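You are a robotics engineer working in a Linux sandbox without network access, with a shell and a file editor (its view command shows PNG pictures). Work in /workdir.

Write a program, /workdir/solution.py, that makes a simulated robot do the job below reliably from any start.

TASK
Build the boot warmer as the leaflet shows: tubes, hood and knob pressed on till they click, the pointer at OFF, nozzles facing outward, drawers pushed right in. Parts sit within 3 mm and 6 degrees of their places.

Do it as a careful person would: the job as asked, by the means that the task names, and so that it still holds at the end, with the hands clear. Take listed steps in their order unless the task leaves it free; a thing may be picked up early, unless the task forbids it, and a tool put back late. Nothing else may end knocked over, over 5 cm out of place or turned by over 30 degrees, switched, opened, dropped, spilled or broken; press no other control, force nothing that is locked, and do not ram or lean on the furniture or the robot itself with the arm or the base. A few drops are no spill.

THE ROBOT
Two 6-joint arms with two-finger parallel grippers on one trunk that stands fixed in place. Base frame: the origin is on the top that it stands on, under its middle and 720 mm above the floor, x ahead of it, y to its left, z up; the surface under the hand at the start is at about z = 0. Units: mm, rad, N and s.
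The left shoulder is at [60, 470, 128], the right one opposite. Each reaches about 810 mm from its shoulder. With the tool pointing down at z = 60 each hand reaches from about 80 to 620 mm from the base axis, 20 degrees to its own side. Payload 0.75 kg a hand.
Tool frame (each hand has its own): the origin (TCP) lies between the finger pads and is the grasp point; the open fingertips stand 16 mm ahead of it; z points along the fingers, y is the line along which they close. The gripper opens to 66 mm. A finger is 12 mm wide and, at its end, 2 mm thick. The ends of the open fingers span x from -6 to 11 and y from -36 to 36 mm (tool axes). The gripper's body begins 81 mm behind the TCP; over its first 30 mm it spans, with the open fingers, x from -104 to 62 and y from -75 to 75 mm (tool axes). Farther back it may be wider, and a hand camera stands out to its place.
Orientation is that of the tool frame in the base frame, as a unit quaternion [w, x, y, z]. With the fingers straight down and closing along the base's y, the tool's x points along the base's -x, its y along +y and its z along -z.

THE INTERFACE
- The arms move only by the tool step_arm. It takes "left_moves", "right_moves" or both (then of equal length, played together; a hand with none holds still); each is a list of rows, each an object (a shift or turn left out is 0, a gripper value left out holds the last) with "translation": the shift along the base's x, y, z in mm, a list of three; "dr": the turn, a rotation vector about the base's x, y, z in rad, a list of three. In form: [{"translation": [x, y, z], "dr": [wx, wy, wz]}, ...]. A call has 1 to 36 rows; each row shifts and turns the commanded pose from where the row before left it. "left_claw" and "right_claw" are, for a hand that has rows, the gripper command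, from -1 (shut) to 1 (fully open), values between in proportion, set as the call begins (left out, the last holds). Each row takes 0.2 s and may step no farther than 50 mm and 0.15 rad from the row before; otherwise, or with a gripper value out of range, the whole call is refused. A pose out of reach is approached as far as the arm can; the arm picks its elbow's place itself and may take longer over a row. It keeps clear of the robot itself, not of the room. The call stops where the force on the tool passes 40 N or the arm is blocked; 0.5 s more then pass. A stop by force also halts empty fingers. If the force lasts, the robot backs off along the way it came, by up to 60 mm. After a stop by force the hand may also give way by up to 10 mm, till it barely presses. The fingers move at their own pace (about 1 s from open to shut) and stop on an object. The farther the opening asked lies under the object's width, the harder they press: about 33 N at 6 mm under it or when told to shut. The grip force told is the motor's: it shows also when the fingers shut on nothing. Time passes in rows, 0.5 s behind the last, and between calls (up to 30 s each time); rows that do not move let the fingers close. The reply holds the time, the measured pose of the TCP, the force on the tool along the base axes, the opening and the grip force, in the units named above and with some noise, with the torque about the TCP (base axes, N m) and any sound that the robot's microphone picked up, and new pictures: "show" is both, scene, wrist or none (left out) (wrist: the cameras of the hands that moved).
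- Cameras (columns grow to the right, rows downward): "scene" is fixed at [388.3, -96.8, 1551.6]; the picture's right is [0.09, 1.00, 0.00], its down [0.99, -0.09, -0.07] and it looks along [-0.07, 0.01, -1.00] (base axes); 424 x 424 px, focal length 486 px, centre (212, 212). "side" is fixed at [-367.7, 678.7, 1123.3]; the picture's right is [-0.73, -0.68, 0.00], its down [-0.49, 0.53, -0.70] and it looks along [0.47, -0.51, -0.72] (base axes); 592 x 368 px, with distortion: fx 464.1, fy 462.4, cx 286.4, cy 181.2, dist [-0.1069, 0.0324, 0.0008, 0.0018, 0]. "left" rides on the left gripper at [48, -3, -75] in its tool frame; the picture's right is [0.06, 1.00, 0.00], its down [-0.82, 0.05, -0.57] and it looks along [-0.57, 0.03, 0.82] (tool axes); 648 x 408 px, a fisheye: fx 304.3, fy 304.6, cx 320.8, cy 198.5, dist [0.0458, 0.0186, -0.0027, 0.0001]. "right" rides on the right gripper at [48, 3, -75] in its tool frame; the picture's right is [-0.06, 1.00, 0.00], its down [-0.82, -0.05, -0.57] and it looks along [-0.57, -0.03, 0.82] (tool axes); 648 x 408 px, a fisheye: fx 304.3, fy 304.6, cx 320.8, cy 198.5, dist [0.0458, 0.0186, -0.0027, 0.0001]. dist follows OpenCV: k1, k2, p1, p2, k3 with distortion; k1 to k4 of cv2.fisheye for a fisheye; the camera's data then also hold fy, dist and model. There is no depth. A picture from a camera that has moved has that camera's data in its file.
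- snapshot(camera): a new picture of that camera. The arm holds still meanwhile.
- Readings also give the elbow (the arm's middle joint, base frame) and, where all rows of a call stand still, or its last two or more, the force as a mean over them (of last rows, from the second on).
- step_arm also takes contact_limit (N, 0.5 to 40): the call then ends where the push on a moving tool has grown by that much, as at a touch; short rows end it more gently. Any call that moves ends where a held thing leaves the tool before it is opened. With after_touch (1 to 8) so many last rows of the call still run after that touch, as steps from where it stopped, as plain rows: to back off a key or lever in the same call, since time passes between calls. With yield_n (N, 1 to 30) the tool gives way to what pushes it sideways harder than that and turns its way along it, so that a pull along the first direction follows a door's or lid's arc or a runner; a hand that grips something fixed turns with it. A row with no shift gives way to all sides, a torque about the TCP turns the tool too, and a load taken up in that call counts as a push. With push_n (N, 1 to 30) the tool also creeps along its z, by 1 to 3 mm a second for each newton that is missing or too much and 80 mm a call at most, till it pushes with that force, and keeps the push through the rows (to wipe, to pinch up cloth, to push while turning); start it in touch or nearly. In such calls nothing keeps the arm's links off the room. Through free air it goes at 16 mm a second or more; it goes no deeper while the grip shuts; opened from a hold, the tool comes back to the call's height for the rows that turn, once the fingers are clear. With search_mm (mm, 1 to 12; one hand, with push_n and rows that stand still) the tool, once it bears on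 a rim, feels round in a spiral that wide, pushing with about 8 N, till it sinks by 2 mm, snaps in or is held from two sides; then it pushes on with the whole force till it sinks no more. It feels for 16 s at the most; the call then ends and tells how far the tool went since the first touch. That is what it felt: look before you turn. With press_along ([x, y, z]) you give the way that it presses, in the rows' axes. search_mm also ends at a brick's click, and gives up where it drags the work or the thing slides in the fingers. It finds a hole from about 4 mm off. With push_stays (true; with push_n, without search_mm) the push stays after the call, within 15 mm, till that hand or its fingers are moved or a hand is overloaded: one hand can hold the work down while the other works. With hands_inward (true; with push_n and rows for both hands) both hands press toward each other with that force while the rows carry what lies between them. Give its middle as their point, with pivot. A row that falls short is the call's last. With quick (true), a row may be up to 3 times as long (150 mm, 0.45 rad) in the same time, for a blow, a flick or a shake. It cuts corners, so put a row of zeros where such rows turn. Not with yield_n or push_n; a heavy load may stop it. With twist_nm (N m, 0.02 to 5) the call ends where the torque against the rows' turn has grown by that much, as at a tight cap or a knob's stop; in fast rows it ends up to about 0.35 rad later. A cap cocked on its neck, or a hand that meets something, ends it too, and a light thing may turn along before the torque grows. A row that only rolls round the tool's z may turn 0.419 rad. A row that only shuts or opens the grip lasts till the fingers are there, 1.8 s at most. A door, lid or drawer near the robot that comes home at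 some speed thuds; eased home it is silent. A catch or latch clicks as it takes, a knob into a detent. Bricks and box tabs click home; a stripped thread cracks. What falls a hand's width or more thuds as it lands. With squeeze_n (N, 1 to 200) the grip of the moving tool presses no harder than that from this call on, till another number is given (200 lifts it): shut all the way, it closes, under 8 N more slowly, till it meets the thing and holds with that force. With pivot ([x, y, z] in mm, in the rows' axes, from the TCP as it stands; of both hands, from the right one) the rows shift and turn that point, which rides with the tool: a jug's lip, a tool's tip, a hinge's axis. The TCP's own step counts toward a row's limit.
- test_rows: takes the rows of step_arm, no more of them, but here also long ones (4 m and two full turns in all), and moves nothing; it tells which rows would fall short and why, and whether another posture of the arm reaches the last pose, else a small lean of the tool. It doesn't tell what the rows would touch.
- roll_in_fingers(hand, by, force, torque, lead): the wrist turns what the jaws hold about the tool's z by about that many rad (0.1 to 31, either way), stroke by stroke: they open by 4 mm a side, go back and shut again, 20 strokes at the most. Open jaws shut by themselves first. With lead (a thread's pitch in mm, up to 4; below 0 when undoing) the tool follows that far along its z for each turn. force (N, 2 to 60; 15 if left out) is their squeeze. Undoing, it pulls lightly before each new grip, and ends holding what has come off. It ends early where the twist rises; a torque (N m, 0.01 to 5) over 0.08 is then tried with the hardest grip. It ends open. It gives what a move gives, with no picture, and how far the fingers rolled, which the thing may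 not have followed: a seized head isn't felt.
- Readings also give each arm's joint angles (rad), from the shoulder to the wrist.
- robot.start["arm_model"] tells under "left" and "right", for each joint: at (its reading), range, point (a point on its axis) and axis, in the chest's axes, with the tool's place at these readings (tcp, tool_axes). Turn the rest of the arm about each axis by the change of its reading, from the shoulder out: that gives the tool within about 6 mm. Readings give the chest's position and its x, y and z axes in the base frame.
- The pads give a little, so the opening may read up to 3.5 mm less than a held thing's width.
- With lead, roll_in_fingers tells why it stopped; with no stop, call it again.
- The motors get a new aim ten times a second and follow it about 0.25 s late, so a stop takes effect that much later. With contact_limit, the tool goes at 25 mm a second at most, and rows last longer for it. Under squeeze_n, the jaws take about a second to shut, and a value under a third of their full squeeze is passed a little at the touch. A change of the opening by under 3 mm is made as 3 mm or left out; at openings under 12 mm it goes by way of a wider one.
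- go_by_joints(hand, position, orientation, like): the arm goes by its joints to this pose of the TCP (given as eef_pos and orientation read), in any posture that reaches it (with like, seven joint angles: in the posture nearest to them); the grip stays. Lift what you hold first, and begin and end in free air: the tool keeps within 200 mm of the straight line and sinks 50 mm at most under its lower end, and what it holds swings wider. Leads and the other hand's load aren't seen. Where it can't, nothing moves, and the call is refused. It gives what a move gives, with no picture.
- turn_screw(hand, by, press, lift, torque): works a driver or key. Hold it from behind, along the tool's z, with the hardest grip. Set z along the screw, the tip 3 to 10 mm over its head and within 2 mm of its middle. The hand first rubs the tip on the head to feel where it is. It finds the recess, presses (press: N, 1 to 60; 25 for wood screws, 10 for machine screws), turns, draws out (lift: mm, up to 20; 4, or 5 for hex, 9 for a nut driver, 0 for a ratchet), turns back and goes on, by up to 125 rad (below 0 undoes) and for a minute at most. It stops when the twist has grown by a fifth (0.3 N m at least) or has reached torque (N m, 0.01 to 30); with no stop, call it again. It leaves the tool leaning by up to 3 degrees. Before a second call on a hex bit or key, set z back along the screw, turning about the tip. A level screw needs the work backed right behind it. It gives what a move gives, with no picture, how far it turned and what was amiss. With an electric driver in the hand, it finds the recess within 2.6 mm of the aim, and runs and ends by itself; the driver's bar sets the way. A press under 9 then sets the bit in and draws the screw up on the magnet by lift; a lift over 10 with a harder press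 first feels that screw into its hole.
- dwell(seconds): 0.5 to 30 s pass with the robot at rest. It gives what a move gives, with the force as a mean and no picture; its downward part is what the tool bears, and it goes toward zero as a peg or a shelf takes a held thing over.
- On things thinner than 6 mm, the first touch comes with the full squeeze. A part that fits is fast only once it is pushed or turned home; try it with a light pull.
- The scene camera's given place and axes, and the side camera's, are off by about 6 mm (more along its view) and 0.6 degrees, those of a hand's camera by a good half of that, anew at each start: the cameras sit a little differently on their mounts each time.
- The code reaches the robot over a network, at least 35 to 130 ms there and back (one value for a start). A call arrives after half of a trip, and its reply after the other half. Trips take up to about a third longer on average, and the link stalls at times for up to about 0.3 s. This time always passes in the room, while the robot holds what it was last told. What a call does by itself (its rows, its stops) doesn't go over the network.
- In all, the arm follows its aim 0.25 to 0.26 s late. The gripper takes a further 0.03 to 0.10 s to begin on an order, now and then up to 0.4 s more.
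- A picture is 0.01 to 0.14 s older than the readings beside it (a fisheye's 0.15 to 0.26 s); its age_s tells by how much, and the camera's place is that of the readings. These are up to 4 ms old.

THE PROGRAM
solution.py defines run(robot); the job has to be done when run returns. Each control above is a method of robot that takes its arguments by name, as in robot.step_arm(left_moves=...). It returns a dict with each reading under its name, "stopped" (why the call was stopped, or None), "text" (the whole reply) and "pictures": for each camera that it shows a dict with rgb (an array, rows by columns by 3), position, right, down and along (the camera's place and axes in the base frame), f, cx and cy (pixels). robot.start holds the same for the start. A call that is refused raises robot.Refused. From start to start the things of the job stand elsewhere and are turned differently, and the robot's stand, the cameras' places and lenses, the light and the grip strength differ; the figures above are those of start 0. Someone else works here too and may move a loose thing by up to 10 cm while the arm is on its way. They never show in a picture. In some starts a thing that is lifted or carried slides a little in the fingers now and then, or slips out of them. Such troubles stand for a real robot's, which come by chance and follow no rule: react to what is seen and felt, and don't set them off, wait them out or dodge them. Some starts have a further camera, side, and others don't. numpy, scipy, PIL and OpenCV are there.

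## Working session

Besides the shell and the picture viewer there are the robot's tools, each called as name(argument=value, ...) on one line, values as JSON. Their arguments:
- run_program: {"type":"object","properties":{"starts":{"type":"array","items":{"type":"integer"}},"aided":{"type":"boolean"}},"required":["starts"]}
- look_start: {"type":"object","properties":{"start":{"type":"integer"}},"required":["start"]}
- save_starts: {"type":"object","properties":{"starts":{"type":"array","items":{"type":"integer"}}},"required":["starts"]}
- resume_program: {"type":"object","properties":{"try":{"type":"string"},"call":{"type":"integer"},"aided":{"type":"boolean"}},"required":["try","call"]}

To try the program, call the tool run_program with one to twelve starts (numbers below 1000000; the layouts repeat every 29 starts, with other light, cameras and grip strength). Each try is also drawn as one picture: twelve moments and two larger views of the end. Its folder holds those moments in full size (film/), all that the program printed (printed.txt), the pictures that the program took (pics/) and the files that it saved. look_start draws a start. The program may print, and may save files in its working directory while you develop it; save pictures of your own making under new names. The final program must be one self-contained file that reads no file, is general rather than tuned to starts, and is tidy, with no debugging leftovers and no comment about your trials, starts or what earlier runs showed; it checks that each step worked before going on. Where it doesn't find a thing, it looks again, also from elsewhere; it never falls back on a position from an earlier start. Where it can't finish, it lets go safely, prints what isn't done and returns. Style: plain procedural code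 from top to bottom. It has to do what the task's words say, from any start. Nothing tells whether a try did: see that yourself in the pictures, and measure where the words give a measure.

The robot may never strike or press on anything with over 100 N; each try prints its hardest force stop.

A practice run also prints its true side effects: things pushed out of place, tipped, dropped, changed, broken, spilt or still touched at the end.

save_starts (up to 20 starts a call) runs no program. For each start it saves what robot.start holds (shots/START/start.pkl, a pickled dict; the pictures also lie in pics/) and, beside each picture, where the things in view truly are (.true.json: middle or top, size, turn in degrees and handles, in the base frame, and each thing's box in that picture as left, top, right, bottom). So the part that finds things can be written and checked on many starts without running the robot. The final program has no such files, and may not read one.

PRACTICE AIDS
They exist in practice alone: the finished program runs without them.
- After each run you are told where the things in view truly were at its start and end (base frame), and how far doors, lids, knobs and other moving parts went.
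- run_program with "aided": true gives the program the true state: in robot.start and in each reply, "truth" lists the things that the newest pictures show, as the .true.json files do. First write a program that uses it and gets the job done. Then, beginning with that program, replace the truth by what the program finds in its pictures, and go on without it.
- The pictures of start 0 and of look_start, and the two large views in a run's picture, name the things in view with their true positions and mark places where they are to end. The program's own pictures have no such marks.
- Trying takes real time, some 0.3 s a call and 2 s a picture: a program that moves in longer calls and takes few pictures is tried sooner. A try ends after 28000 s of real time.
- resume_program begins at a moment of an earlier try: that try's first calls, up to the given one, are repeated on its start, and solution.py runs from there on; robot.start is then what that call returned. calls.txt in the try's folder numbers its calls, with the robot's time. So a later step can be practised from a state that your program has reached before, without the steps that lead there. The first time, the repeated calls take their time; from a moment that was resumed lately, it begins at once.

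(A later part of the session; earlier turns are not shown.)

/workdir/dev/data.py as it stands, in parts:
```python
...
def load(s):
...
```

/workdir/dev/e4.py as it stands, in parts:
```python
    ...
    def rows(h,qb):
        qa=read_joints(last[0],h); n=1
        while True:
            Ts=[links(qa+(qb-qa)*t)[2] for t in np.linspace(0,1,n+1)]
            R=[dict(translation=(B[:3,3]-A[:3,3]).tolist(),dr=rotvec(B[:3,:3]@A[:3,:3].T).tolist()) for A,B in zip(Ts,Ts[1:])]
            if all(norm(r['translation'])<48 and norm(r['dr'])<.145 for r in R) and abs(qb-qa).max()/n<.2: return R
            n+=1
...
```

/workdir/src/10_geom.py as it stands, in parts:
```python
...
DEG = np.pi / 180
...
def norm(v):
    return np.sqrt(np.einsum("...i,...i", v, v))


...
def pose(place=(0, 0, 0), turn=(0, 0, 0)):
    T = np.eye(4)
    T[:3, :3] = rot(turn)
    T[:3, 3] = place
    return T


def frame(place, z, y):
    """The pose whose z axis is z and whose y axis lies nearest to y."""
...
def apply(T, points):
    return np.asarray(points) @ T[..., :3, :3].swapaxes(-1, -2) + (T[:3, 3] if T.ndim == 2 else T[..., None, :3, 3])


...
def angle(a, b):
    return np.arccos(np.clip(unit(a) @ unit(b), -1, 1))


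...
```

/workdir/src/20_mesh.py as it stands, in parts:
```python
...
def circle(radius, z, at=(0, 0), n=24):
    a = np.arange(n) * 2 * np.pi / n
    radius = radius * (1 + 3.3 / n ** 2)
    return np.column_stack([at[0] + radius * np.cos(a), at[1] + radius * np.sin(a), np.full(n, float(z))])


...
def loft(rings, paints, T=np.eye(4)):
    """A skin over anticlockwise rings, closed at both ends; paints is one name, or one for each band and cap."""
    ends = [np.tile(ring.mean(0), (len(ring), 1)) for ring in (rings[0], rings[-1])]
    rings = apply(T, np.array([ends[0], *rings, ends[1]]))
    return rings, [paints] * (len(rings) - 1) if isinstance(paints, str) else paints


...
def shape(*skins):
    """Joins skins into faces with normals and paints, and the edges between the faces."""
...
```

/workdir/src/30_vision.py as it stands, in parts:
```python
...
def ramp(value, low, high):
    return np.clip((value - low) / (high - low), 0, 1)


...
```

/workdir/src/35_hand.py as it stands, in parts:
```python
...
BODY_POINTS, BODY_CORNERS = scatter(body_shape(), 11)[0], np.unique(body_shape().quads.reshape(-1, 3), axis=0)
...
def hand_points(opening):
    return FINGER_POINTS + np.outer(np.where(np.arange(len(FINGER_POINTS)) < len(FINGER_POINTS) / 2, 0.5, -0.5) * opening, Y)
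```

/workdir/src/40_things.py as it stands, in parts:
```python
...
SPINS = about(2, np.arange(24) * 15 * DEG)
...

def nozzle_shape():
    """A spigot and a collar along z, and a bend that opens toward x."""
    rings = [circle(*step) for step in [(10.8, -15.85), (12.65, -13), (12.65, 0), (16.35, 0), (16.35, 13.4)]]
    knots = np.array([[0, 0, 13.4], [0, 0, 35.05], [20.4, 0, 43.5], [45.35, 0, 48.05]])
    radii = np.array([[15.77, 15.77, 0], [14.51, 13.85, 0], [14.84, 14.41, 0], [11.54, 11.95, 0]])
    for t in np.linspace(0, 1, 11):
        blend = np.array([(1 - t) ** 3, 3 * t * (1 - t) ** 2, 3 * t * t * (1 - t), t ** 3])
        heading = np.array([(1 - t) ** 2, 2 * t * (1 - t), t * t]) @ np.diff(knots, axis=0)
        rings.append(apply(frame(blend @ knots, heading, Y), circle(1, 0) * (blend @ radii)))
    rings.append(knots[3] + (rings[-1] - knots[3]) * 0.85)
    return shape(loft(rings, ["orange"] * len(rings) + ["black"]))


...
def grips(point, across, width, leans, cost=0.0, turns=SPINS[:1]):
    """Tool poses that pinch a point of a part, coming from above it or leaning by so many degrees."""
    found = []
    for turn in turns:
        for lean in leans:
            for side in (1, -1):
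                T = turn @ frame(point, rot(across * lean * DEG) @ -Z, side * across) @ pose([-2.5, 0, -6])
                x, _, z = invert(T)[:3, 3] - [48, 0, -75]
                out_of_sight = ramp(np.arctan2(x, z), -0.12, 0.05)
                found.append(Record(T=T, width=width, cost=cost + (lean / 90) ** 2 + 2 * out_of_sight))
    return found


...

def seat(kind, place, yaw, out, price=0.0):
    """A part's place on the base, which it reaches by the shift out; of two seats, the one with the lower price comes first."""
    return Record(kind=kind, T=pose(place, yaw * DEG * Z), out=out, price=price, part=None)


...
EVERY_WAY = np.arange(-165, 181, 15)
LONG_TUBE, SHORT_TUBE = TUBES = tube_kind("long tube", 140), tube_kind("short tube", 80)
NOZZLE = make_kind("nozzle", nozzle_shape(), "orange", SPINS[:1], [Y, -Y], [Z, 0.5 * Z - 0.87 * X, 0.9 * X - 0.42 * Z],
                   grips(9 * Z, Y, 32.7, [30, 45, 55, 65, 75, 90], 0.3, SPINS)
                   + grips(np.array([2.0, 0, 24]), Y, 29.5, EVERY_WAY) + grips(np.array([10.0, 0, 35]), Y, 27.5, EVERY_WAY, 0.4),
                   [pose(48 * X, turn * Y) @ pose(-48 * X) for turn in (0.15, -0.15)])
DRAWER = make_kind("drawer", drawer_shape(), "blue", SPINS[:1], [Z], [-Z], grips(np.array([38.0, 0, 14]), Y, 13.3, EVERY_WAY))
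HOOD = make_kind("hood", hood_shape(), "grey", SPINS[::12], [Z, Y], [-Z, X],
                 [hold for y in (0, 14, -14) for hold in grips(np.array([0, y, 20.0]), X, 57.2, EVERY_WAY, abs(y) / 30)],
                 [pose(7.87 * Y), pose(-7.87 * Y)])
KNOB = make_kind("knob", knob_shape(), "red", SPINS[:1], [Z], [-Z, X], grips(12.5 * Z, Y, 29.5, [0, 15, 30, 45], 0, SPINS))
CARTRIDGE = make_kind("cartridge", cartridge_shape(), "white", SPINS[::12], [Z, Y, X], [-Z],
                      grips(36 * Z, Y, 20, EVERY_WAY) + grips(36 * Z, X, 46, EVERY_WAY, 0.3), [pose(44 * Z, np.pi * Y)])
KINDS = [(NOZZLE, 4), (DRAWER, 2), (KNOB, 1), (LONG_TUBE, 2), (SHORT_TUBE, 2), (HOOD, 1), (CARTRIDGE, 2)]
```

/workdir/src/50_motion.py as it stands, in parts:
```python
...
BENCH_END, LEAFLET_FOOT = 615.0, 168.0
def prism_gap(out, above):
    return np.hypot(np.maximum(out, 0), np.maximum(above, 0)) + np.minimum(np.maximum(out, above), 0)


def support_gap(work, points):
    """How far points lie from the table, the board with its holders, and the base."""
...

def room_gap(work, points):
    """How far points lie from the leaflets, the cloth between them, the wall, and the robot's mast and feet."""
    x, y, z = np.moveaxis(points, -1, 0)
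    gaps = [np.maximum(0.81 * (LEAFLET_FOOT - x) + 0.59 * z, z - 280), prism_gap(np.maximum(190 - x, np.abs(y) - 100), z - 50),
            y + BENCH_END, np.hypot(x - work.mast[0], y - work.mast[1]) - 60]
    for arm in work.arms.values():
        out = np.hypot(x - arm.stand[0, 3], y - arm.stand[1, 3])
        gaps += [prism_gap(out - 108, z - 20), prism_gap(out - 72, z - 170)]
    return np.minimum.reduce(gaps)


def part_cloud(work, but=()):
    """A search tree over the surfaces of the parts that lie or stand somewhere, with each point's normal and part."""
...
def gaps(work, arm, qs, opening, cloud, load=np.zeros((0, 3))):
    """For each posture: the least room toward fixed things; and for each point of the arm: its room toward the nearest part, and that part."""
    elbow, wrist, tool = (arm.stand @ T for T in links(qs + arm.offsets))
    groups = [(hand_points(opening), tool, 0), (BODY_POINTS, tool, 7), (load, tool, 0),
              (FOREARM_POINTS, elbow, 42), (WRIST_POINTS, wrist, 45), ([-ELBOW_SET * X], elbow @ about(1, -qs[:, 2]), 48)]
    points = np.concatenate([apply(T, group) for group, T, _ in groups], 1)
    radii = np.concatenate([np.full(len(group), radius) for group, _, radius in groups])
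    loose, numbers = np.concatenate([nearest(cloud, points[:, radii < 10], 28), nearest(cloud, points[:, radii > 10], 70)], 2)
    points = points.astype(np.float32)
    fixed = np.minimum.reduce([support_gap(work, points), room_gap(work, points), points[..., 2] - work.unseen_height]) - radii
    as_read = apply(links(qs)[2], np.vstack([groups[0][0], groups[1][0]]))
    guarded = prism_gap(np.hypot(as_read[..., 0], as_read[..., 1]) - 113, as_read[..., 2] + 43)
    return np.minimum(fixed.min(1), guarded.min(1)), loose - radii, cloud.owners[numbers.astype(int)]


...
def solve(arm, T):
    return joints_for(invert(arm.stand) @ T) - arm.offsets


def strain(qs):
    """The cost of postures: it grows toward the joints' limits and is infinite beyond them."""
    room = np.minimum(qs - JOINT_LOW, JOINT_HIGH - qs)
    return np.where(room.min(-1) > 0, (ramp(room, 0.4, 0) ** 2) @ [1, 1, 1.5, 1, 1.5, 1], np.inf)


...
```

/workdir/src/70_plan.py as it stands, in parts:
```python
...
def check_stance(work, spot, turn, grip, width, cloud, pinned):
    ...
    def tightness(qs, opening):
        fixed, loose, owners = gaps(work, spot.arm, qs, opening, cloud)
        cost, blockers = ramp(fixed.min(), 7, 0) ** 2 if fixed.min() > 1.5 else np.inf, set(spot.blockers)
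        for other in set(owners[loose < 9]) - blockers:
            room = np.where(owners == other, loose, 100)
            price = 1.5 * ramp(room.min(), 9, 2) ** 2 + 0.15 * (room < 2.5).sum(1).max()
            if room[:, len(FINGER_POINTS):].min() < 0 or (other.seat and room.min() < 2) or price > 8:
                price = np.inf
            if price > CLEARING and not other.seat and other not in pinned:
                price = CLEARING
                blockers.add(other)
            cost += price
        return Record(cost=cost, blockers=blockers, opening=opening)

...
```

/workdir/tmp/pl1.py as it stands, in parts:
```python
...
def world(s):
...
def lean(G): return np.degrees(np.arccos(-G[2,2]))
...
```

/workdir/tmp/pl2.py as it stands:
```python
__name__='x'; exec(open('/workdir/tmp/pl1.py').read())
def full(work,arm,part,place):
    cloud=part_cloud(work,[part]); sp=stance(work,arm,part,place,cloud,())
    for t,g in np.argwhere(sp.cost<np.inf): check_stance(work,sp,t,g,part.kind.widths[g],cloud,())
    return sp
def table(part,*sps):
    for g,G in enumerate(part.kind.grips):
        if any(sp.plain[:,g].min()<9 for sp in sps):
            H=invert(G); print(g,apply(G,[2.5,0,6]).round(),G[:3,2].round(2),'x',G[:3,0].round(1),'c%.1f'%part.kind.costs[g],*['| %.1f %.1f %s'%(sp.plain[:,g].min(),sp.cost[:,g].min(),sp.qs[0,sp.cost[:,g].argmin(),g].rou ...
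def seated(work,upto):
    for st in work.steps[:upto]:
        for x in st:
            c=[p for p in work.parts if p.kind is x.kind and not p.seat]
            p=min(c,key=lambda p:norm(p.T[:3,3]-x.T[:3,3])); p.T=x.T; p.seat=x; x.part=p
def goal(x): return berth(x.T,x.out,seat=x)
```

```bash
cd /workdir; export OMP_NUM_THREADS=1 OPENBLAS_NUM_THREADS=1; python3 - <<'EOF'
p='/workdir/src/40_things.py'; s=open(p).read()
s=s.replace('''def nozzle_shape():
    """A spigot and a collar along z, and a bend that opens toward x."""
    rings = [circle(*step) for step in [(10.8, -15.85), (12.65, -13), (12.65, 0), (16.35, 0), (16.35, 13.4)]]
    knots = np.array([[0, 0, 13.4], [0, 0, 35.05], [20.4, 0, 43.5], [45.35, 0, 48.05]])
    radii = np.array([[15.77, 15.77, 0], [14.51, 13.85, 0], [14.84, 14.41, 0], [11.54, 11.95, 0]])
    for t in np.linspace(0, 1, 11):
        blend = np.array([(1 - t) ** 3, 3 * t * (1 - t) ** 2, 3 * t * t * (1 - t), t ** 3])
        heading = np.array([(1 - t) ** 2, 2 * t * (1 - t), t * t]) @ np.diff(knots, axis=0)
        rings.append(apply(frame(blend @ knots, heading, Y), circle(1, 0) * (blend @ radii)))
    rings.append(knots[3] + (rings[-1] - knots[3]) * 0.85)
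    return shape(loft(rings, ["orange"] * len(rings) + ["black"]))
''','''def bend(t):
    """The pose and the radii of a section through a nozzle's bend, from t = 0 at the collar to t = 1 at the outlet."""
    knots = np.array([[0, 0, 13.4], [0, 0, 35.05], [20.4, 0, 43.5], [45.35, 0, 48.05]])
    radii = np.array([[15.77, 15.77, 0], [14.51, 13.85, 0], [14.84, 14.41, 0], [11.54, 11.95, 0]])
    blend = np.array([(1 - t) ** 3, 3 * t * (1 - t) ** 2, 3 * t * t * (1 - t), t ** 3])
    heading = np.array([(1 - t) ** 2, 2 * t * (1 - t), t * t]) @ np.diff(knots, axis=0)
    return frame(blend @ knots, heading, Y), blend @ radii


def nozzle_shape():
    """A spigot and a collar along z, and a bend that opens toward x."""
    rings = [circle(*step) for step in [(10.8, -15.85), (12.65, -13), (12.65, 0), (16.35, 0), (16.35, 13.4)]]
    rings += [apply(T, circle(1, 0) * radii) for T, radii in map(bend, np.linspace(0, 1, 11))]
    rings.append(0.85 * rings[-1] + 0.15 * rings[-1].mean(0))
    return shape(loft(rings, ["orange"] * len(rings) + ["black"]))
''')
s=s.replace('''cost=cost + (lean / 90) ** 2 + 2 * out_of_sight''','''cost=cost + (angle(T[:3, 2], -Z) / (90 * DEG)) ** 2 + 2 * out_of_sight''')
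s=s.replace('''def seat(kind''','''def nozzle_grips():
    holds = grips(9 * Z, Y, 32.7, [30, 45, 60, 75, 90], 0.3, SPINS) + grips(np.array([2.0, 0, 24]), Y, 29.5, [-30, -15, 0, 15, 30])
    for t, cost in ((0.2, 0.2), (0.45, 0.4), (0.7, 0.9)):
        T, radii = bend(t)
        holds += grips(np.zeros(3), Y, radii.sum(), [30, 45, 60, 75, 90, 110, 130], cost, T @ SPINS[::2])
    return holds


def seat(kind''')
s=s.replace('''                   grips(9 * Z, Y, 32.7, [30, 45, 55, 65, 75, 90], 0.3, SPINS)
                   + grips(np.array([2.0, 0, 24]), Y, 29.5, EVERY_WAY) + grips(np.array([10.0, 0, 35]), Y, 27.5, EVERY_WAY, 0.4),
                   [pose''','''                   nozzle_grips(), [pose''')
s=s.replace('''grips(12.5 * Z, Y, 29.5, [0, 15, 30, 45], 0, SPINS))''','''
                 grips(12.5 * Z, Y, 29.5, [0, 15, 30], 0, SPINS) + grips(15 * Z, Y, 29.5, [0, 15, 30, 45], 0.3, SPINS))''').replace("[-Z, X], \n","[-Z, X],\n")
s=s.replace('''grips(36 * Z, X, 46, EVERY_WAY, 0.3), [pose''','''grips(36 * Z, X, 46, EVERY_WAY, 0.3)
                      + grips(36 * Z + 4 * Y, X, 46, -EVERY_WAY[12:], 0.4) + grips(36 * Z - 4 * Y, X, 46, EVERY_WAY[12:], 0.4), [pose''')
open(p,'w').write(s)

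p='/workdir/src/50_motion.py'; s=open(p).read()
s=s.replace('''def room_gap(work, points):
    """How far points lie from the leaflets, the cloth between them, the wall, and the robot's mast and feet."""
    x, y, z = np.moveaxis(points, -1, 0)
    gaps = [np.maximum(0.81 * (LEAFLET_FOOT - x) + 0.59 * z, z - 280), prism_gap(np.maximum(190 - x, np.abs(y) - 100), z - 50),
            y + BENCH_END, np.hypot(x - work.mast[0], y - work.mast[1]) - 60]
''','''def leaflet_gap(points):
    return np.maximum(0.81 * (LEAFLET_FOOT - points[..., 0]) + 0.59 * points[..., 2], points[..., 2] - 280)


def room_gap(work, points, leeway=0):
    """How far points lie from the leaflets (given some leeway), the cloth between them, the wall, and the robot's mast and feet."""
    x, y, z = np.moveaxis(points, -1, 0)
    gaps = [leaflet_gap(points) + leeway, prism_gap(np.maximum(195 - x, np.abs(y) - 100), z - 50) + leeway,
            y + BENCH_END, np.hypot(x - work.mast[0], y - work.mast[1]) - 60]
''')
s=s.replace("room_gap(work, points), points[..., 2] - work.unseen_height]) - radii","room_gap(work, points, 16 * (radii == 0)), points[..., 2] - work.unseen_height]) - radii")
open(p,'w').write(s)
p='/workdir/src/70_plan.py'; s=open(p).read()
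s=s.replace('''set(spot.blockers)
        for other in set(owners''','''set(spot.blockers)
        cost += 2 * ramp(leaflet_gap(apply(spot.tools[turn, grip], hand_points(opening))).min(), 3, -14)
        for other in set(owners''')
open(p,'w').write(s)
EOF
python3 - <<'EOF'
import time; t=time.time()
exec(open('/workdir/dev/lib.py').read())
print(time.time()-t,[(k.name,len(k.grips)) for k,n in KINDS])
print([(G[:3,2].round(1),apply(G,[2.5,0,6]).round()) for G in CARTRIDGE.grips[96:104:2]])
EOF
(timeout 550 python3 tmp/pl1.py 0 1 2 3 4 5 6 7 8 9 10 11 12 13 > tmp/o1.txt 2>&1 &); timeout 550 python3 tmp/pl1.py 14 15 16 17 18 19 20 21 22 23 24 25 26; sleep 10; cat tmp/o1.txt
```

```text
1.4927031993865967 [('nozzle', 377), ('drawer', 25), ('knob', 336), ('long tube', 110), ('short tube', 64), ('hood', 144), ('cartridge', 144)]
[(array([ 0. , -0.3, -1. ]), array([ 0.,  4., 36.])), (array([ 0. , -0.5, -0.9]), array([ 0.,  4., 36.])), (array([ 0. , -0.7, -0.7]), array([ 0.,  4., 36.])), (array([ 0. , -0.9, -0.5]), array([ 0.,  4., 36.]))]
14 9/14s Dl:1.3/15 Nr>f:7.0/75 Dr:0.2/15 Cl:0.5/15 Cr:1.4/30 Hl:0.7/15 Kr:0.5/15 Ll:0.4/0 Lr:1.1/55 Sr:0.6/45 Sl:0.6/45 Nr:0.0/15 Nl:1.3/66 Nr>f:7.3/75 Nl:2.2/76 !!NOWAY N [array([108, 162,  30])]
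15 7/11s Dl:0.6/15 Dr>f:5.9/0 Nr>f:7.0/90 Dr:0.2/15!R1 Cl:0.5/15 Cr:1.4/30 Hl:0.4/15 Kr:0.5/15!R1!R2 Ll:0.8/45 Lr:1.1/65 Sl:0.7/55 Sr:1.3/75!R1 Nl:0.0/0 Nr:2.5/85 Nl:3.9/75 !!NOWAY N [array([ 155, -311,   21])]
16 3/7s Dl:0.2/15 Dr:0.2/15 Cr:0.5/15 Hl:0.5/30 Kr:0.5/15 Lr:0.4/0 Ll:0.7/55 Sl:0.6/45 Sr:1.2/75 Nl:0.0/15 Nr:2.7/75 Nr:2.8/75 !!NOWAY N [array([158, 172,  21])]
17 8/13s Dl:0.5/15 Nr>f:7.4/90!R2 Dr:0.2/15!R1 Cl:0.6/30 Cr:1.1/30 Hl:3.3/30 Kr:0.6/15 Ll:0.4/0!R1 Lr:0.4/15 Sl:0.9/55 Sr:1.3/65 Nl:0.0/0 Nr:2.3/64 Nr:2.6/90 !!NOWAY N [array([140, 281,  21])]
18 7/14s Dr:0.1/15 Dl:0.2/15 Cr:0.3/0 Cl>f:3.7/45 Cr:0.7/0 Hl>f:2.5/30!R1 Hr:0.3/0 Kr:0.5/0 Ll:0.4/30 Lr:0.9/65 Sr:1.1/65 Sl:1.7/75 Nl:0.1/15 Nl:1.7/29 Nr:2.6/85 Nr:3.7/95
19 6/11s Dr:0.1/15 Dl:0.1/15 Cr:0.5/15 Cl:1.4/30 !!NOWAY H [array([-142,  396,   21])] Kr:0.4/0 Lr:0.4/0 Ll:0.4/15 Sr:1.0/65 Sl:1.3/75 Nr:0.0/0 Nl:2.6/85 Nl:3.2/60 !!NOWAY N [array([ 111, -149,   30])]
20 10/15s Dl:1.4/15 Cr>f:2.5/0 Nr>f:7.0/75 Dr:0.2/15 Cr:0.5/15 Cl:1.6/30 Hl:0.8/30 Kr:0.5/0 Lr:0.9/65 Ll:1.3/75 Sl:0.6/45 Sr:1.1/75 Nl:0.0/15 Nl:3.5/80 !!NOWAY N [array([ 85, 320,  24]), array([ 154, -242,   20])]
21 12/17s Dl>f:2.5/0 Dl:0.2/15 Dr>f:5.9/0 Dr>f:10.3/0 Nr>f:7.4/90 Dr:0.2/15 Cl:0.5/0 Cr:1.1/30 Hl:0.5/0 !!NOWAY K [array([-152, -335,   13])] Ll:0.7/55 Lr:1.3/75 Sl:0.7/45 Nl:0.0/0 Nr:0.0/0 Nl:0.4/15 Nr>f:9.0/75 Nr:4.0/75!R1
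22 11/15s Dr:0.2/15 Cl>f:2.6/0 Dl:0.2/15 Cr:0.5/15 Cl:1.4/30 Hl:0.8/30 Kr:0.3/0 Lr:0.4/0 Nl>h:2.5/8 Ll:1.6/75 Sr:1.1/65 Sl:6.2/90 Nr:0.0/0 Nl:0.0/15 Nr:5.7/82 !!NOWAY N [array([173, 154,  21])]
23 5/10s Dl:0.2/15 Dr:1.2/15 Cr:0.5/15 Cl:1.4/30 Hl:0.8/30 Kr:0.3/0 Ll:0.9/45 !!NOWAY L [array([ 158, -385,   17])] Sl:1.0/45 Sr:1.6/90 Nr:0.0/0!R1 Nl:0.0/15 Nr:5.0/80 !!NOWAY N [array([168, 274,  20])]
24 14/19s Dr:0.2/15 Dl:0.2/15 Cr:0.5/15 Cl:1.4/30 Hl:0.9/45 Kr>f:3.0/30(10s) Kr:0.3/0 Lr:1.2/55 Sl:0.7/30 Sl:0.6/45 Nl:0.0/15 Nr:2.5/90 !!NOWAY N [array([ 96, 160,  26]), array([ 138, -330,   20])]
25 7/13s Dl:0.3/15!R2 Dr>f:2.4/0 Dr:0.2/15!R1 Cl:0.5/15 Cr:1.4/30 Hl:0.5/15 Kr:0.5/15!R2 Lr:1.3/75 Ll:2.0/90 Sl:0.1/0 Sr:1.1/65 Nr:0.0/15 Nl:6.1/75 !!NOWAY N [array([ 63, 265,  26]), array([ 147, -334,   21])]
26 7/12s Dl:0.2/15 Dr:0.2/15 Cr:0.5/15 Cl>f:4.8/60 Cl:1.4/30 Hl:0.8/30 Kr:0.3/0 Ll:0.4/15!R1 Lr:1.8/75 Sr:0.7/45 Sl:4.6/75 Nr:0.0/0 Nl:0.0/15 Nr:0.6/15 Nl>h:5.3/71 Nl:0.6/30
0 9/14s Dr:0.2/15 Dl:0.2/15 Cl:0.6/15 Cr>f:6.7/90 Cr:2.4/45 Hl:0.8/30 Kr:0.4/0 Lr:0.4/0 Nl>h:2.5/7 Ll:1.2/55 Sl:0.6/45 Sr:1.1/75 Nr:0.0/0 Nl:0.0/15 Nr:4.3/75 !!NOWAY N [array([ 74, 248,  24])]
1 24/30s Dl:0.1/15 Dr>f:10.2/0 Dr>f:10.3/0 Dr>f:10.4/0 Dr>f:5.9/0 Dr>f:10.2/0 Dr>f:10.5/15 Dr>f:10.5/15 Dl>f:10.4/15 Dl>f:6.1/15 Dr>f:10.4/15 Dr>f:10.4/15 Cr:0.6/15 Cl:0.8/15 Hl:0.4/15 Kr:2.0/30!R2 Ll:0.4/0 Lr:0.8/55 Sl:0.8/55 Sr:1.1/55 Nl:0.0/0 Nr:0.0/15 Nl:3.8/75 !!NOWAY N [array([ -46, -251,   29])]
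2 9/13s Dr:0.1/15 Cl>f:2.6/0 Dl:0.3/15 Cr:0.5/15 Cl:2.9/30 Hl:0.8/30 Kr:0.4/0 Lr:1.4/75 Nl>h:2.5/8 Ll:1.8/75 Sl:0.5/45 Sr:0.8/55 Nr:0.0/0!R1 Nl:0.2/0 Nr:1.4/66 !!NOWAY N [array([164, 135,  21])]
3 7/10s Dl:0.2/15 Dr>f:6.5/0 Nr>h:2.9/47 Dr:0.3/15 Cr:0.7/15 Cl:1.4/30 Hl:0.9/30 Kr:0.6/0 Ll:0.4/15 Lr:1.1/65 Sr:0.1/0 Sl:1.4/75 Nr:0.0/0 Nl:0.0/15 Nl:1.5/29 !!NOWAY N [array([ 157, -277,   18])]
4 8/14s Dr:0.2/15 Dl:0.2/15 Cr:0.7/15 !!NOWAY C [array([-177,  322,   10])] Hl:0.3/0 Kr:1.1/0 Ll:0.4/0 Lr:1.6/90 Sr:0.1/0 Sl:1.5/75 Nl:1.7/78 Nr:3.1/71 Nl>h:3.8/55 Nl:0.0/0 !!NOWAY N [array([ 125, -140,   30])]
5 17/23s Dl:0.2/15 Dr>f:5.9/0 Nr>f:7.3/75 Dr:0.2/15 Cr:0.6/15 Cl>f:3.4/15 Cl:1.4/30 Hl:0.8/30 Kr:0.4/0 Ll:0.4/15 Lr:2.5/75 Sr:1.1/75 Sl:1.5/90 Nr:0.0/0 Nl:0.0/15 Nl:1.5/29 Nl>f:14.1/75 Nl>f:14.0/75!R2 Nl>f:14.1/75!R2 Nl>f:14.0/75 Nl>f:14.0/75 Nl>h:7.2/80 Nl:2.8/64
6 6/11s Dl:0.6/15 Nr>f:6.8/75 Dr:0.2/15 Cl:0.5/15 Cr:1.4/30 Hl:0.5/15 Kr:0.5/15 Ll:0.9/65 Lr:1.4/65 Sl:0.7/45 Sr:1.1/65 Nl:2.1/85 Nr:3.6/80 !!NOWAY N [array([155, 291,  20]), array([157, 160,  20])]
7 16/22s Dl:0.8/15 Cr>f:2.5/0 Dr:0.1/15!R1 Cr:0.5/15 Cl:1.4/30 Hl:0.8/30 Lr>h:3.1/55 Kr:0.3/0 Lr:0.4/0 Ll:1.6/65 Sl:0.7/55 Nr:0.0/0 Nl:0.4/7 Nr>f:8.4/90 Nl:2.9/80 Nl>f:15.2/90 Nl>h:7.2/80 Nl:2.8/64
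8 4/8s Dr:0.1/15 Dl:0.2/15 Cr:0.5/15 Cl:2.7/45 Hl:0.8/30 Kr:0.3/0 Ll:0.7/55 Lr:1.0/65 Sl:0.7/45 Sr:0.9/65 Nl:0.0/15 Nr:0.4/7 Nr:3.8/75 !!NOWAY N [array([101, 151,  27])]
9 4/8s Dl:0.1/15 Dr:0.2/15 Cr:0.6/15 Cl:1.4/30 Hl:0.8/30 Kr:1.0/0 Ll:0.4/15!R1 Lr:1.1/65 Sl:0.7/55 Sr:1.7/45 Nr:0.0/0 Nl:0.0/15 Nr:3.4/75 !!NOWAY N [array([155, 214,  20])]
10 6/10s Dr:0.2/15 Cl>f:2.5/0 Dl:0.5/15 Cr:0.5/15 Cl:1.4/30 Hl:1.7/45 Kr:0.5/15 Lr:1.2/65 Ll:3.2/65 Sl:0.9/55 Sr:1.1/75 Nl:0.0/15 Nr:0.8/0 Nr:1.8/58 !!NOWAY N [array([166, 249,  20])]
11 7/13s Dl:0.2/15 Dr:0.2/15 Cr:0.3/0 Cl>f:2.8/15 Cr:0.7/0 Hl>f:2.5/30 Hr:0.3/0 Kr:0.5/15 Lr:0.4/0 Ll:0.4/30 Sl:0.2/15 Sr:1.0/45 Nr:3.0/75 Nl:3.2/75 Nr:3.6/75 !!NOWAY N [array([154, 254,  19])]
```

```bash
cd /workdir; export OMP_NUM_THREADS=1 OPENBLAS_NUM_THREADS=1; cat >> tmp/pl2.py <<'EOF'
def why(s,kind,at,upto,hand,n=14):
    work=world(s); p=min([p for p in work.parts if p.kind is kind],key=lambda p:norm(apply(p.T,kind.middle)-at)); work.parts.remove(p)
    seated(work,upto) if kind is NOZZLE else 0; work.parts.append(p); arm=work.arms[hand]; print(s,kind.name,'up',p.T[2,:3]); cloud=part_cloud(work,[p]); rows=[]
    for t,A in enumerate(kind.alike):
      for g,G in enumerate(kind.grips):
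        T=p.T@A@G
        if T[2,2]>-.5: continue
        q=solve(arm,np.array([T,T@pose(-30*Z),T@pose(-60*Z),pose(LIFT)@T])); f=apply(T,hand_points(kind.widths[g]+13)); b=apply(T,BODY_POINTS)
        fx,lo,ow=gaps(work,arm,q[:3],kind.widths[g]+13,cloud)
        v=[support_gap(work,f).min(),room_gap(work,f,16).min(),support_gap(work,b).min()-7,room_gap(work,b).min()-7,fx.min(),lo.min()]
        rows.append((-min(v[:5])+min(strain(q).max(),20),'%d %s lean %.0f tz%s ty%s strain %.1f fs/fr/bs/br/fix/loose %s q%s'%(g,apply(G,[2.5,0,6]).round(),lean(G),T[:3,2].round(1),T[:3,1].round(1),strain(q).max(),np.round(v,1),q[0].round(1))))
    for r in sorted(rows)[:n]: print('  ',r[1])
EOF
python3 - <<'EOF'
exec(open('/workdir/tmp/pl2.py').read())
why(1,NOZZLE,[-46,-251,29],6,'right',6)
why(9,NOZZLE,[155,214,20],6,'left',6)
why(0,NOZZLE,[74,248,20],6,'left',6)
why(19,HOOD,[-142,396,21],6,'left',6)
why(21,KNOB,[-152,-335,13],6,'right',6)
why(23,LONG_TUBE,[158,-385,17],6,'right',6)
why(4,CARTRIDGE,[-177,322,10],6,'left',6)
EOF
```

```text
1 nozzle up [ 0.62 -0.67 -0.41]
   142 [0. 0. 9.] lean 90 tz[ 0.4  0.1 -0.9] ty[ 0.3 -1.   0. ] strain 0.2 fs/fr/bs/br/fix/loose [  5.7 174.8  52.1 114.7   5.7  52. ] q[ 0.9  0.   2.3 -0.6  0.5 -2.1]
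   141 [0. 0. 9.] lean 90 tz[ 0.4  0.1 -0.9] ty[-0.3  1.  -0. ] strain 0.2 fs/fr/bs/br/fix/loose [  5.3 175.3  54.3 161.5   5.3  52. ] q[ 0.9  0.   2.3 -0.6  0.5  1.1]
   363 [25.  0. 43.] lean 103 tz[ 0.2  0.1 -1. ] ty[0.6 0.8 0.2] strain 0.0 fs/fr/bs/br/fix/loose [  4.9 169.   59.3 140.6   4.9  52. ] q[ 0.9  0.   2.3 -0.1  0.7  1.6]
   364 [25.  0. 43.] lean 111 tz[-0.   0.3 -1. ] ty[0.6 0.8 0.2] strain 0.0 fs/fr/bs/br/fix/loose [  4.3 169.7  60.8 142.6   4.3  52. ] q[0.7 0.  2.3 0.4 0.7 1.1]
   366 [25.  0. 43.] lean 118 tz[-0.2  0.4 -0.9] ty[0.6 0.8 0.2] strain 0.0 fs/fr/bs/br/fix/loose [  4.2 170.7  24.6 126.9   4.2  52. ] q[0.5 0.1 2.2 0.6 0.9 0.7]
   362 [25.  0. 43.] lean 95 tz[ 0.4 -0.1 -0.9] ty[0.6 0.8 0.2] strain 0.0 fs/fr/bs/br/fix/loose [  4.1 168.7  41.8 138.7   4.1  52. ] q[ 1.1  0.   2.3 -0.5  0.8  2.1]
9 nozzle up [ 0.27 -0.9  -0.34]
   365 [25.  0. 43.] lean 111 tz[ 0.1  0.1 -1. ] ty[ 0.9 -0.4  0.1] strain 0.0 fs/fr/bs/br/fix/loose [-3.4  7.9  8.6  6.7 -3.4  7.6] q[-0.7  0.7  1.2  0.2  1.2  1.3]
   363 [25.  0. 43.] lean 103 tz[ 0.2  0.3 -0.9] ty[-0.9  0.4 -0.1] strain 0.0 fs/fr/bs/br/fix/loose [-3.7  8.5 19.  18.2 -3.7 10.3] q[-0.7  0.8  1.1  0.4  1.3 -2. ]
   366 [25.  0. 43.] lean 118 tz[ 0.  -0.2 -1. ] ty[-0.9  0.4 -0.1] strain 0.0 fs/fr/bs/br/fix/loose [-3.8  8.4 52.5  1.9 -3.8 52. ] q[-0.5  0.7  1.2 -0.1  1.1 -1.6]
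   364 [25.  0. 43.] lean 111 tz[ 0.1  0.1 -1. ] ty[-0.9  0.4 -0.1] strain 0.0 fs/fr/bs/br/fix/loose [-4.1  8.2 33.8 11.9 -4.1 52. ] q[-0.6  0.7  1.2  0.2  1.2 -1.8]
   259 [11.  0. 35.] lean 133 tz[ 0.6 -0.1 -0.8] ty[ 0.8 -0.1  0.6] strain 0.3 fs/fr/bs/br/fix/loose [-6.1  9.  -5.3 51.2 -6.1 -4.1] q[-0.7  0.5  1.7  0.6  0.5  0.6]
   258 [11.  0. 35.] lean 133 tz[ 0.6 -0.1 -0.8] ty[-0.8  0.1 -0.6] strain 0.4 fs/fr/bs/br/fix/loose [-6.1  9.1  6.8 55.3 -6.1 -5.6] q[-0.7  0.5  1.7  0.6  0.5 -2.6]
0 nozzle up [-0.12 -0.99  0.02]
   129 [0. 0. 9.] lean 90 tz[ 0.1 -0.1 -1. ] ty[-0.5  0.9 -0.1] strain 0.0 fs/fr/bs/br/fix/loose [  0.6 106.2  62.9  77.6   0.6   9.7] q[-0.6  0.3  1.9 -0.1  0.8 -1.1]
   128 [0. 0. 9.] lean 90 tz[ 0.1 -0.1 -1. ] ty[ 0.5 -0.9  0.1] strain 0.0 fs/fr/bs/br/fix/loose [  0.5 105.   67.3 104.6   0.5  12.5] q[-0.6  0.3  1.9 -0.1  0.8  2.1]
   126 [0. 0. 9.] lean 75 tz[-0.1 -0.2 -1. ] ty[ 0.5 -0.9  0.1] strain 0.0 fs/fr/bs/br/fix/loose [  0.5 105.6  52.9  80.3   0.5  -5.2] q[-0.5  0.4  1.8 -0.3  1.   2.3]
   127 [0. 0. 9.] lean 75 tz[-0.1 -0.2 -1. ] ty[-0.5  0.9 -0.1] strain 0.0 fs/fr/bs/br/fix/loose [  0.5 107.5  64.3  41.8   0.5   2.3] q[-0.5  0.4  1.8 -0.3  1.  -0.8]
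   124 [0. 0. 9.] lean 60 tz[-0.4 -0.3 -0.9] ty[ 0.5 -0.9  0.1] strain 0.0 fs/fr/bs/br/fix/loose [ 0.5 92.4 39.5 57.   0.5 -5.8] q[-0.4  0.5  1.7 -0.5  1.3  2.5]
   125 [0. 0. 9.] lean 60 tz[-0.4 -0.3 -0.9] ty[-0.5  0.9 -0.1] strain 0.0 fs/fr/bs/br/fix/loose [ 0.1 95.8 41.4  9.5  0.1  0.7] q[-0.4  0.5  1.6 -0.5  1.3 -0.7]
19 hood up [ 0.21 -0.    0.98]
   124 [  0. -14.  20.] lean 45 tz[ 0.5  0.5 -0.7] ty[ 0.9 -0.5  0.2] strain 0.0 fs/fr/bs/br/fix/loose [ 9.1 21.1  2.  28.2 -0.9 -5.5] q[-1.4  0.   2.6  0.6  1.2  0.1]
   65 [ 0. 14. 20.] lean 45 tz[ 0.5  0.5 -0.7] ty[ 0.9 -0.5  0.2] strain 0.0 fs/fr/bs/br/fix/loose [ 9.1 21.1  2.  28.2 -0.9 -5.5] q[-1.4  0.   2.6  0.6  1.2  0.1]
   17 [ 0.  0. 20.] lean 45 tz[ 0.5  0.5 -0.7] ty[ 0.9 -0.5  0.2] strain 0.0 fs/fr/bs/br/fix/loose [ 9.1 17.1  2.  20.3 -6.6 -1.9] q[-1.4  0.   2.6  0.7  1.2  0.1]
   28 [ 0.  0. 20.] lean 45 tz[ 0.5  0.5 -0.7] ty[ 0.9 -0.5  0.2] strain 0.0 fs/fr/bs/br/fix/loose [ 9.1 17.1  2.  20.3 -6.6 -1.9] q[-1.4  0.   2.6  0.7  1.2  0.1]
   66 [ 0. 14. 20.] lean 30 tz[ 0.4  0.3 -0.8] ty[-0.9  0.5 -0.2] strain 0.6 fs/fr/bs/br/fix/loose [ 7.9 20.6 52.  24.7 -7.1 20.8] q[-1.3 -0.2  2.7  0.6  1.  -2.8]
   123 [  0. -14.  20.] lean 30 tz[ 0.4  0.3 -0.8] ty[-0.9  0.5 -0.2] strain 0.6 fs/fr/bs/br/fix/loose [ 7.9 20.6 52.  24.7 -7.1 20.8] q[-1.3 -0.2  2.7  0.6  1.  -2.8]
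21 knob up [-0.33  0.31 -0.89]
23 long tube up [ 0.99 -0.14 -0.02]
   108 [ 0.  0. 37.] lean 90 tz[ 0.1 -0.  -1. ] ty[ 1.  -0.   0.1] strain 0.0 fs/fr/bs/br/fix/loose [-2.5 10.9 55.4 13.4 -2.5 52. ] q[ 0.1  0.4  1.8 -0.   0.9  1.7]
   109 [ 0.  0. 37.] lean 90 tz[ 0.1 -0.  -1. ] ty[-1.   0.  -0.1] strain 0.0 fs/fr/bs/br/fix/loose [-2.7 10.9 57.3 14.  -2.7 52. ] q[ 0.1  0.4  1.8 -0.   0.9 -1.4]
   99 [ 0.  0. 50.] lean 90 tz[ 0.1 -0.  -1. ] ty[ 1.  -0.   0.1] strain 0.0 fs/fr/bs/br/fix/loose [-2.8 10.5 55.1 13.  -2.8 52. ] q[ 0.1  0.4  1.7 -0.   0.9  1.7]
   100 [ 0.  0. 50.] lean 90 tz[ 0.1 -0.  -1. ] ty[-1.   0.  -0.1] strain 0.0 fs/fr/bs/br/fix/loose [-3.  10.5 55.6 13.6 -3.  52. ] q[ 0.1  0.4  1.7 -0.1  0.9 -1.4]
   89 [ 0.  0. 63.] lean 90 tz[ 0.1 -0.  -1. ] ty[ 1.  -0.   0.1] strain 0.0 fs/fr/bs/br/fix/loose [-3.1 10.1 55.1 12.7 -3.1 22.1] q[ 0.1  0.4  1.7 -0.1  0.9  1.8]
   90 [ 0.  0. 63.] lean 90 tz[ 0.1 -0.  -1. ] ty[-1.   0.  -0.1] strain 0.0 fs/fr/bs/br/fix/loose [-3.3 10.2 55.1 13.3 -3.3 18.2] q[ 0.2  0.4  1.7 -0.1  0.9 -1.4]
4 cartridge up [ 0.  1. -0.]
   110 [ 0.  4. 36.] lean 120 tz[-0.4  0.3 -0.9] ty[-0.5 -0.8  0. ] strain 0.9 fs/fr/bs/br/fix/loose [  3.8  -7.3  34.7  -6.2 -12.4  16.1] q[-0.9 -0.1  2.6 -0.2  1.2  2.9]
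   135 [ 0. -4. 36.] lean 120 tz[-0.4  0.3 -0.9] ty[-0.5 -0.8  0. ] strain 0.9 fs/fr/bs/br/fix/loose [  3.8  -7.3  34.7  -6.2 -12.4  16.1] q[-0.9 -0.1  2.6 -0.2  1.2  2.9]
   54 [ 0.  0. 36.] lean 120 tz[-0.4  0.3 -0.9] ty[-0.5 -0.8  0. ] strain 0.9 fs/fr/bs/br/fix/loose [ -0.2  -7.3  30.7  -6.2 -12.3  13. ] q[-0.9 -0.1  2.6 -0.2  1.1  2.9]
   87 [ 0.  0. 36.] lean 120 tz[-0.4  0.3 -0.9] ty[-0.5 -0.8  0. ] strain 0.9 fs/fr/bs/br/fix/loose [ -0.2  -7.3  30.7  -6.2 -12.3  13. ] q[-0.9 -0.1  2.6 -0.2  1.1  2.9]
   55 [ 0.  0. 36.] lean 120 tz[-0.4  0.3 -0.9] ty[ 0.5  0.8 -0. ] strain 0.0 fs/fr/bs/br/fix/loose [  0.4  -9.1  19.4  25.6 -14.1  11.3] q[-0.9 -0.1  2.6 -0.2  1.1 -0.2]
   86 [ 0.  0. 36.] lean 120 tz[-0.4  0.3 -0.9] ty[ 0.5  0.8 -0. ] strain 0.0 fs/fr/bs/br/fix/loose [  0.4  -9.1  19.4  25.6 -14.1  11.3] q[-0.9 -0.1  2.6 -0.2  1.1 -0.2]
```

```bash
cd /workdir; export OMP_NUM_THREADS=1 OPENBLAS_NUM_THREADS=1; python3 - <<'EOF'
import json,glob,collections
D=collections.defaultdict(list)
for s in range(29):
    seen={}
    for f in glob.glob(f'shots/{s}/pics/*.true.json'):
        for t in json.load(open(f))['things']: seen[t['name'],tuple(t['centre'])]=t
    for (n,c),t in seen.items():
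        if n[:4] in('red ','grey','blue','whit') and t.get('tilt',0)>3: D[n].append((s,round(t['tilt'])))
for k,v in D.items(): print(k,v)
EOF
python3 - <<'EOF'
import cv2,numpy as np,glob
f=sorted(glob.glob('/workdir/runs/012_start19/pics/*_left.png'))
ims=[cv2.imread(x) for x in f[7:17]]
a=cv2.imread(sorted(glob.glob('/workdir/runs/012_start19/film/*'))[3]); print(a.shape)
cv2.imwrite('/workdir/tmp/a.png',np.vstack([np.hstack([cv2.resize(i,None,fx=.6,fy=.6) for i in ims[k:k+3]]) for k in (0,3,6)]))
EOF
```

```text
white filter cartridge [(0, 90), (4, 90), (8, 90), (16, 90), (17, 16), (18, 90), (23, 14), (25, 15), (26, 90), (28, 90), (28, 90)]
blue drip drawer [(1, 7), (1, 9), (2, 10), (4, 6), (7, 9), (8, 7), (9, 10), (10, 7), (12, 11), (14, 9), (15, 11), (15, 14), (17, 9), (18, 8), (19, 9), (19, 10), (21, 11), (22, 9), (24, 10), (26, 11), (27, 12)]
grey filter hood [(2, 11), (9, 11), (10, 9), (11, 14), (12, 9), (13, 12), (16, 11), (18, 10), (19, 12), (24, 9), (28, 10)]
red timer knob [(12, 30), (21, 27), (24, 27)]
(400, 640, 3)
```

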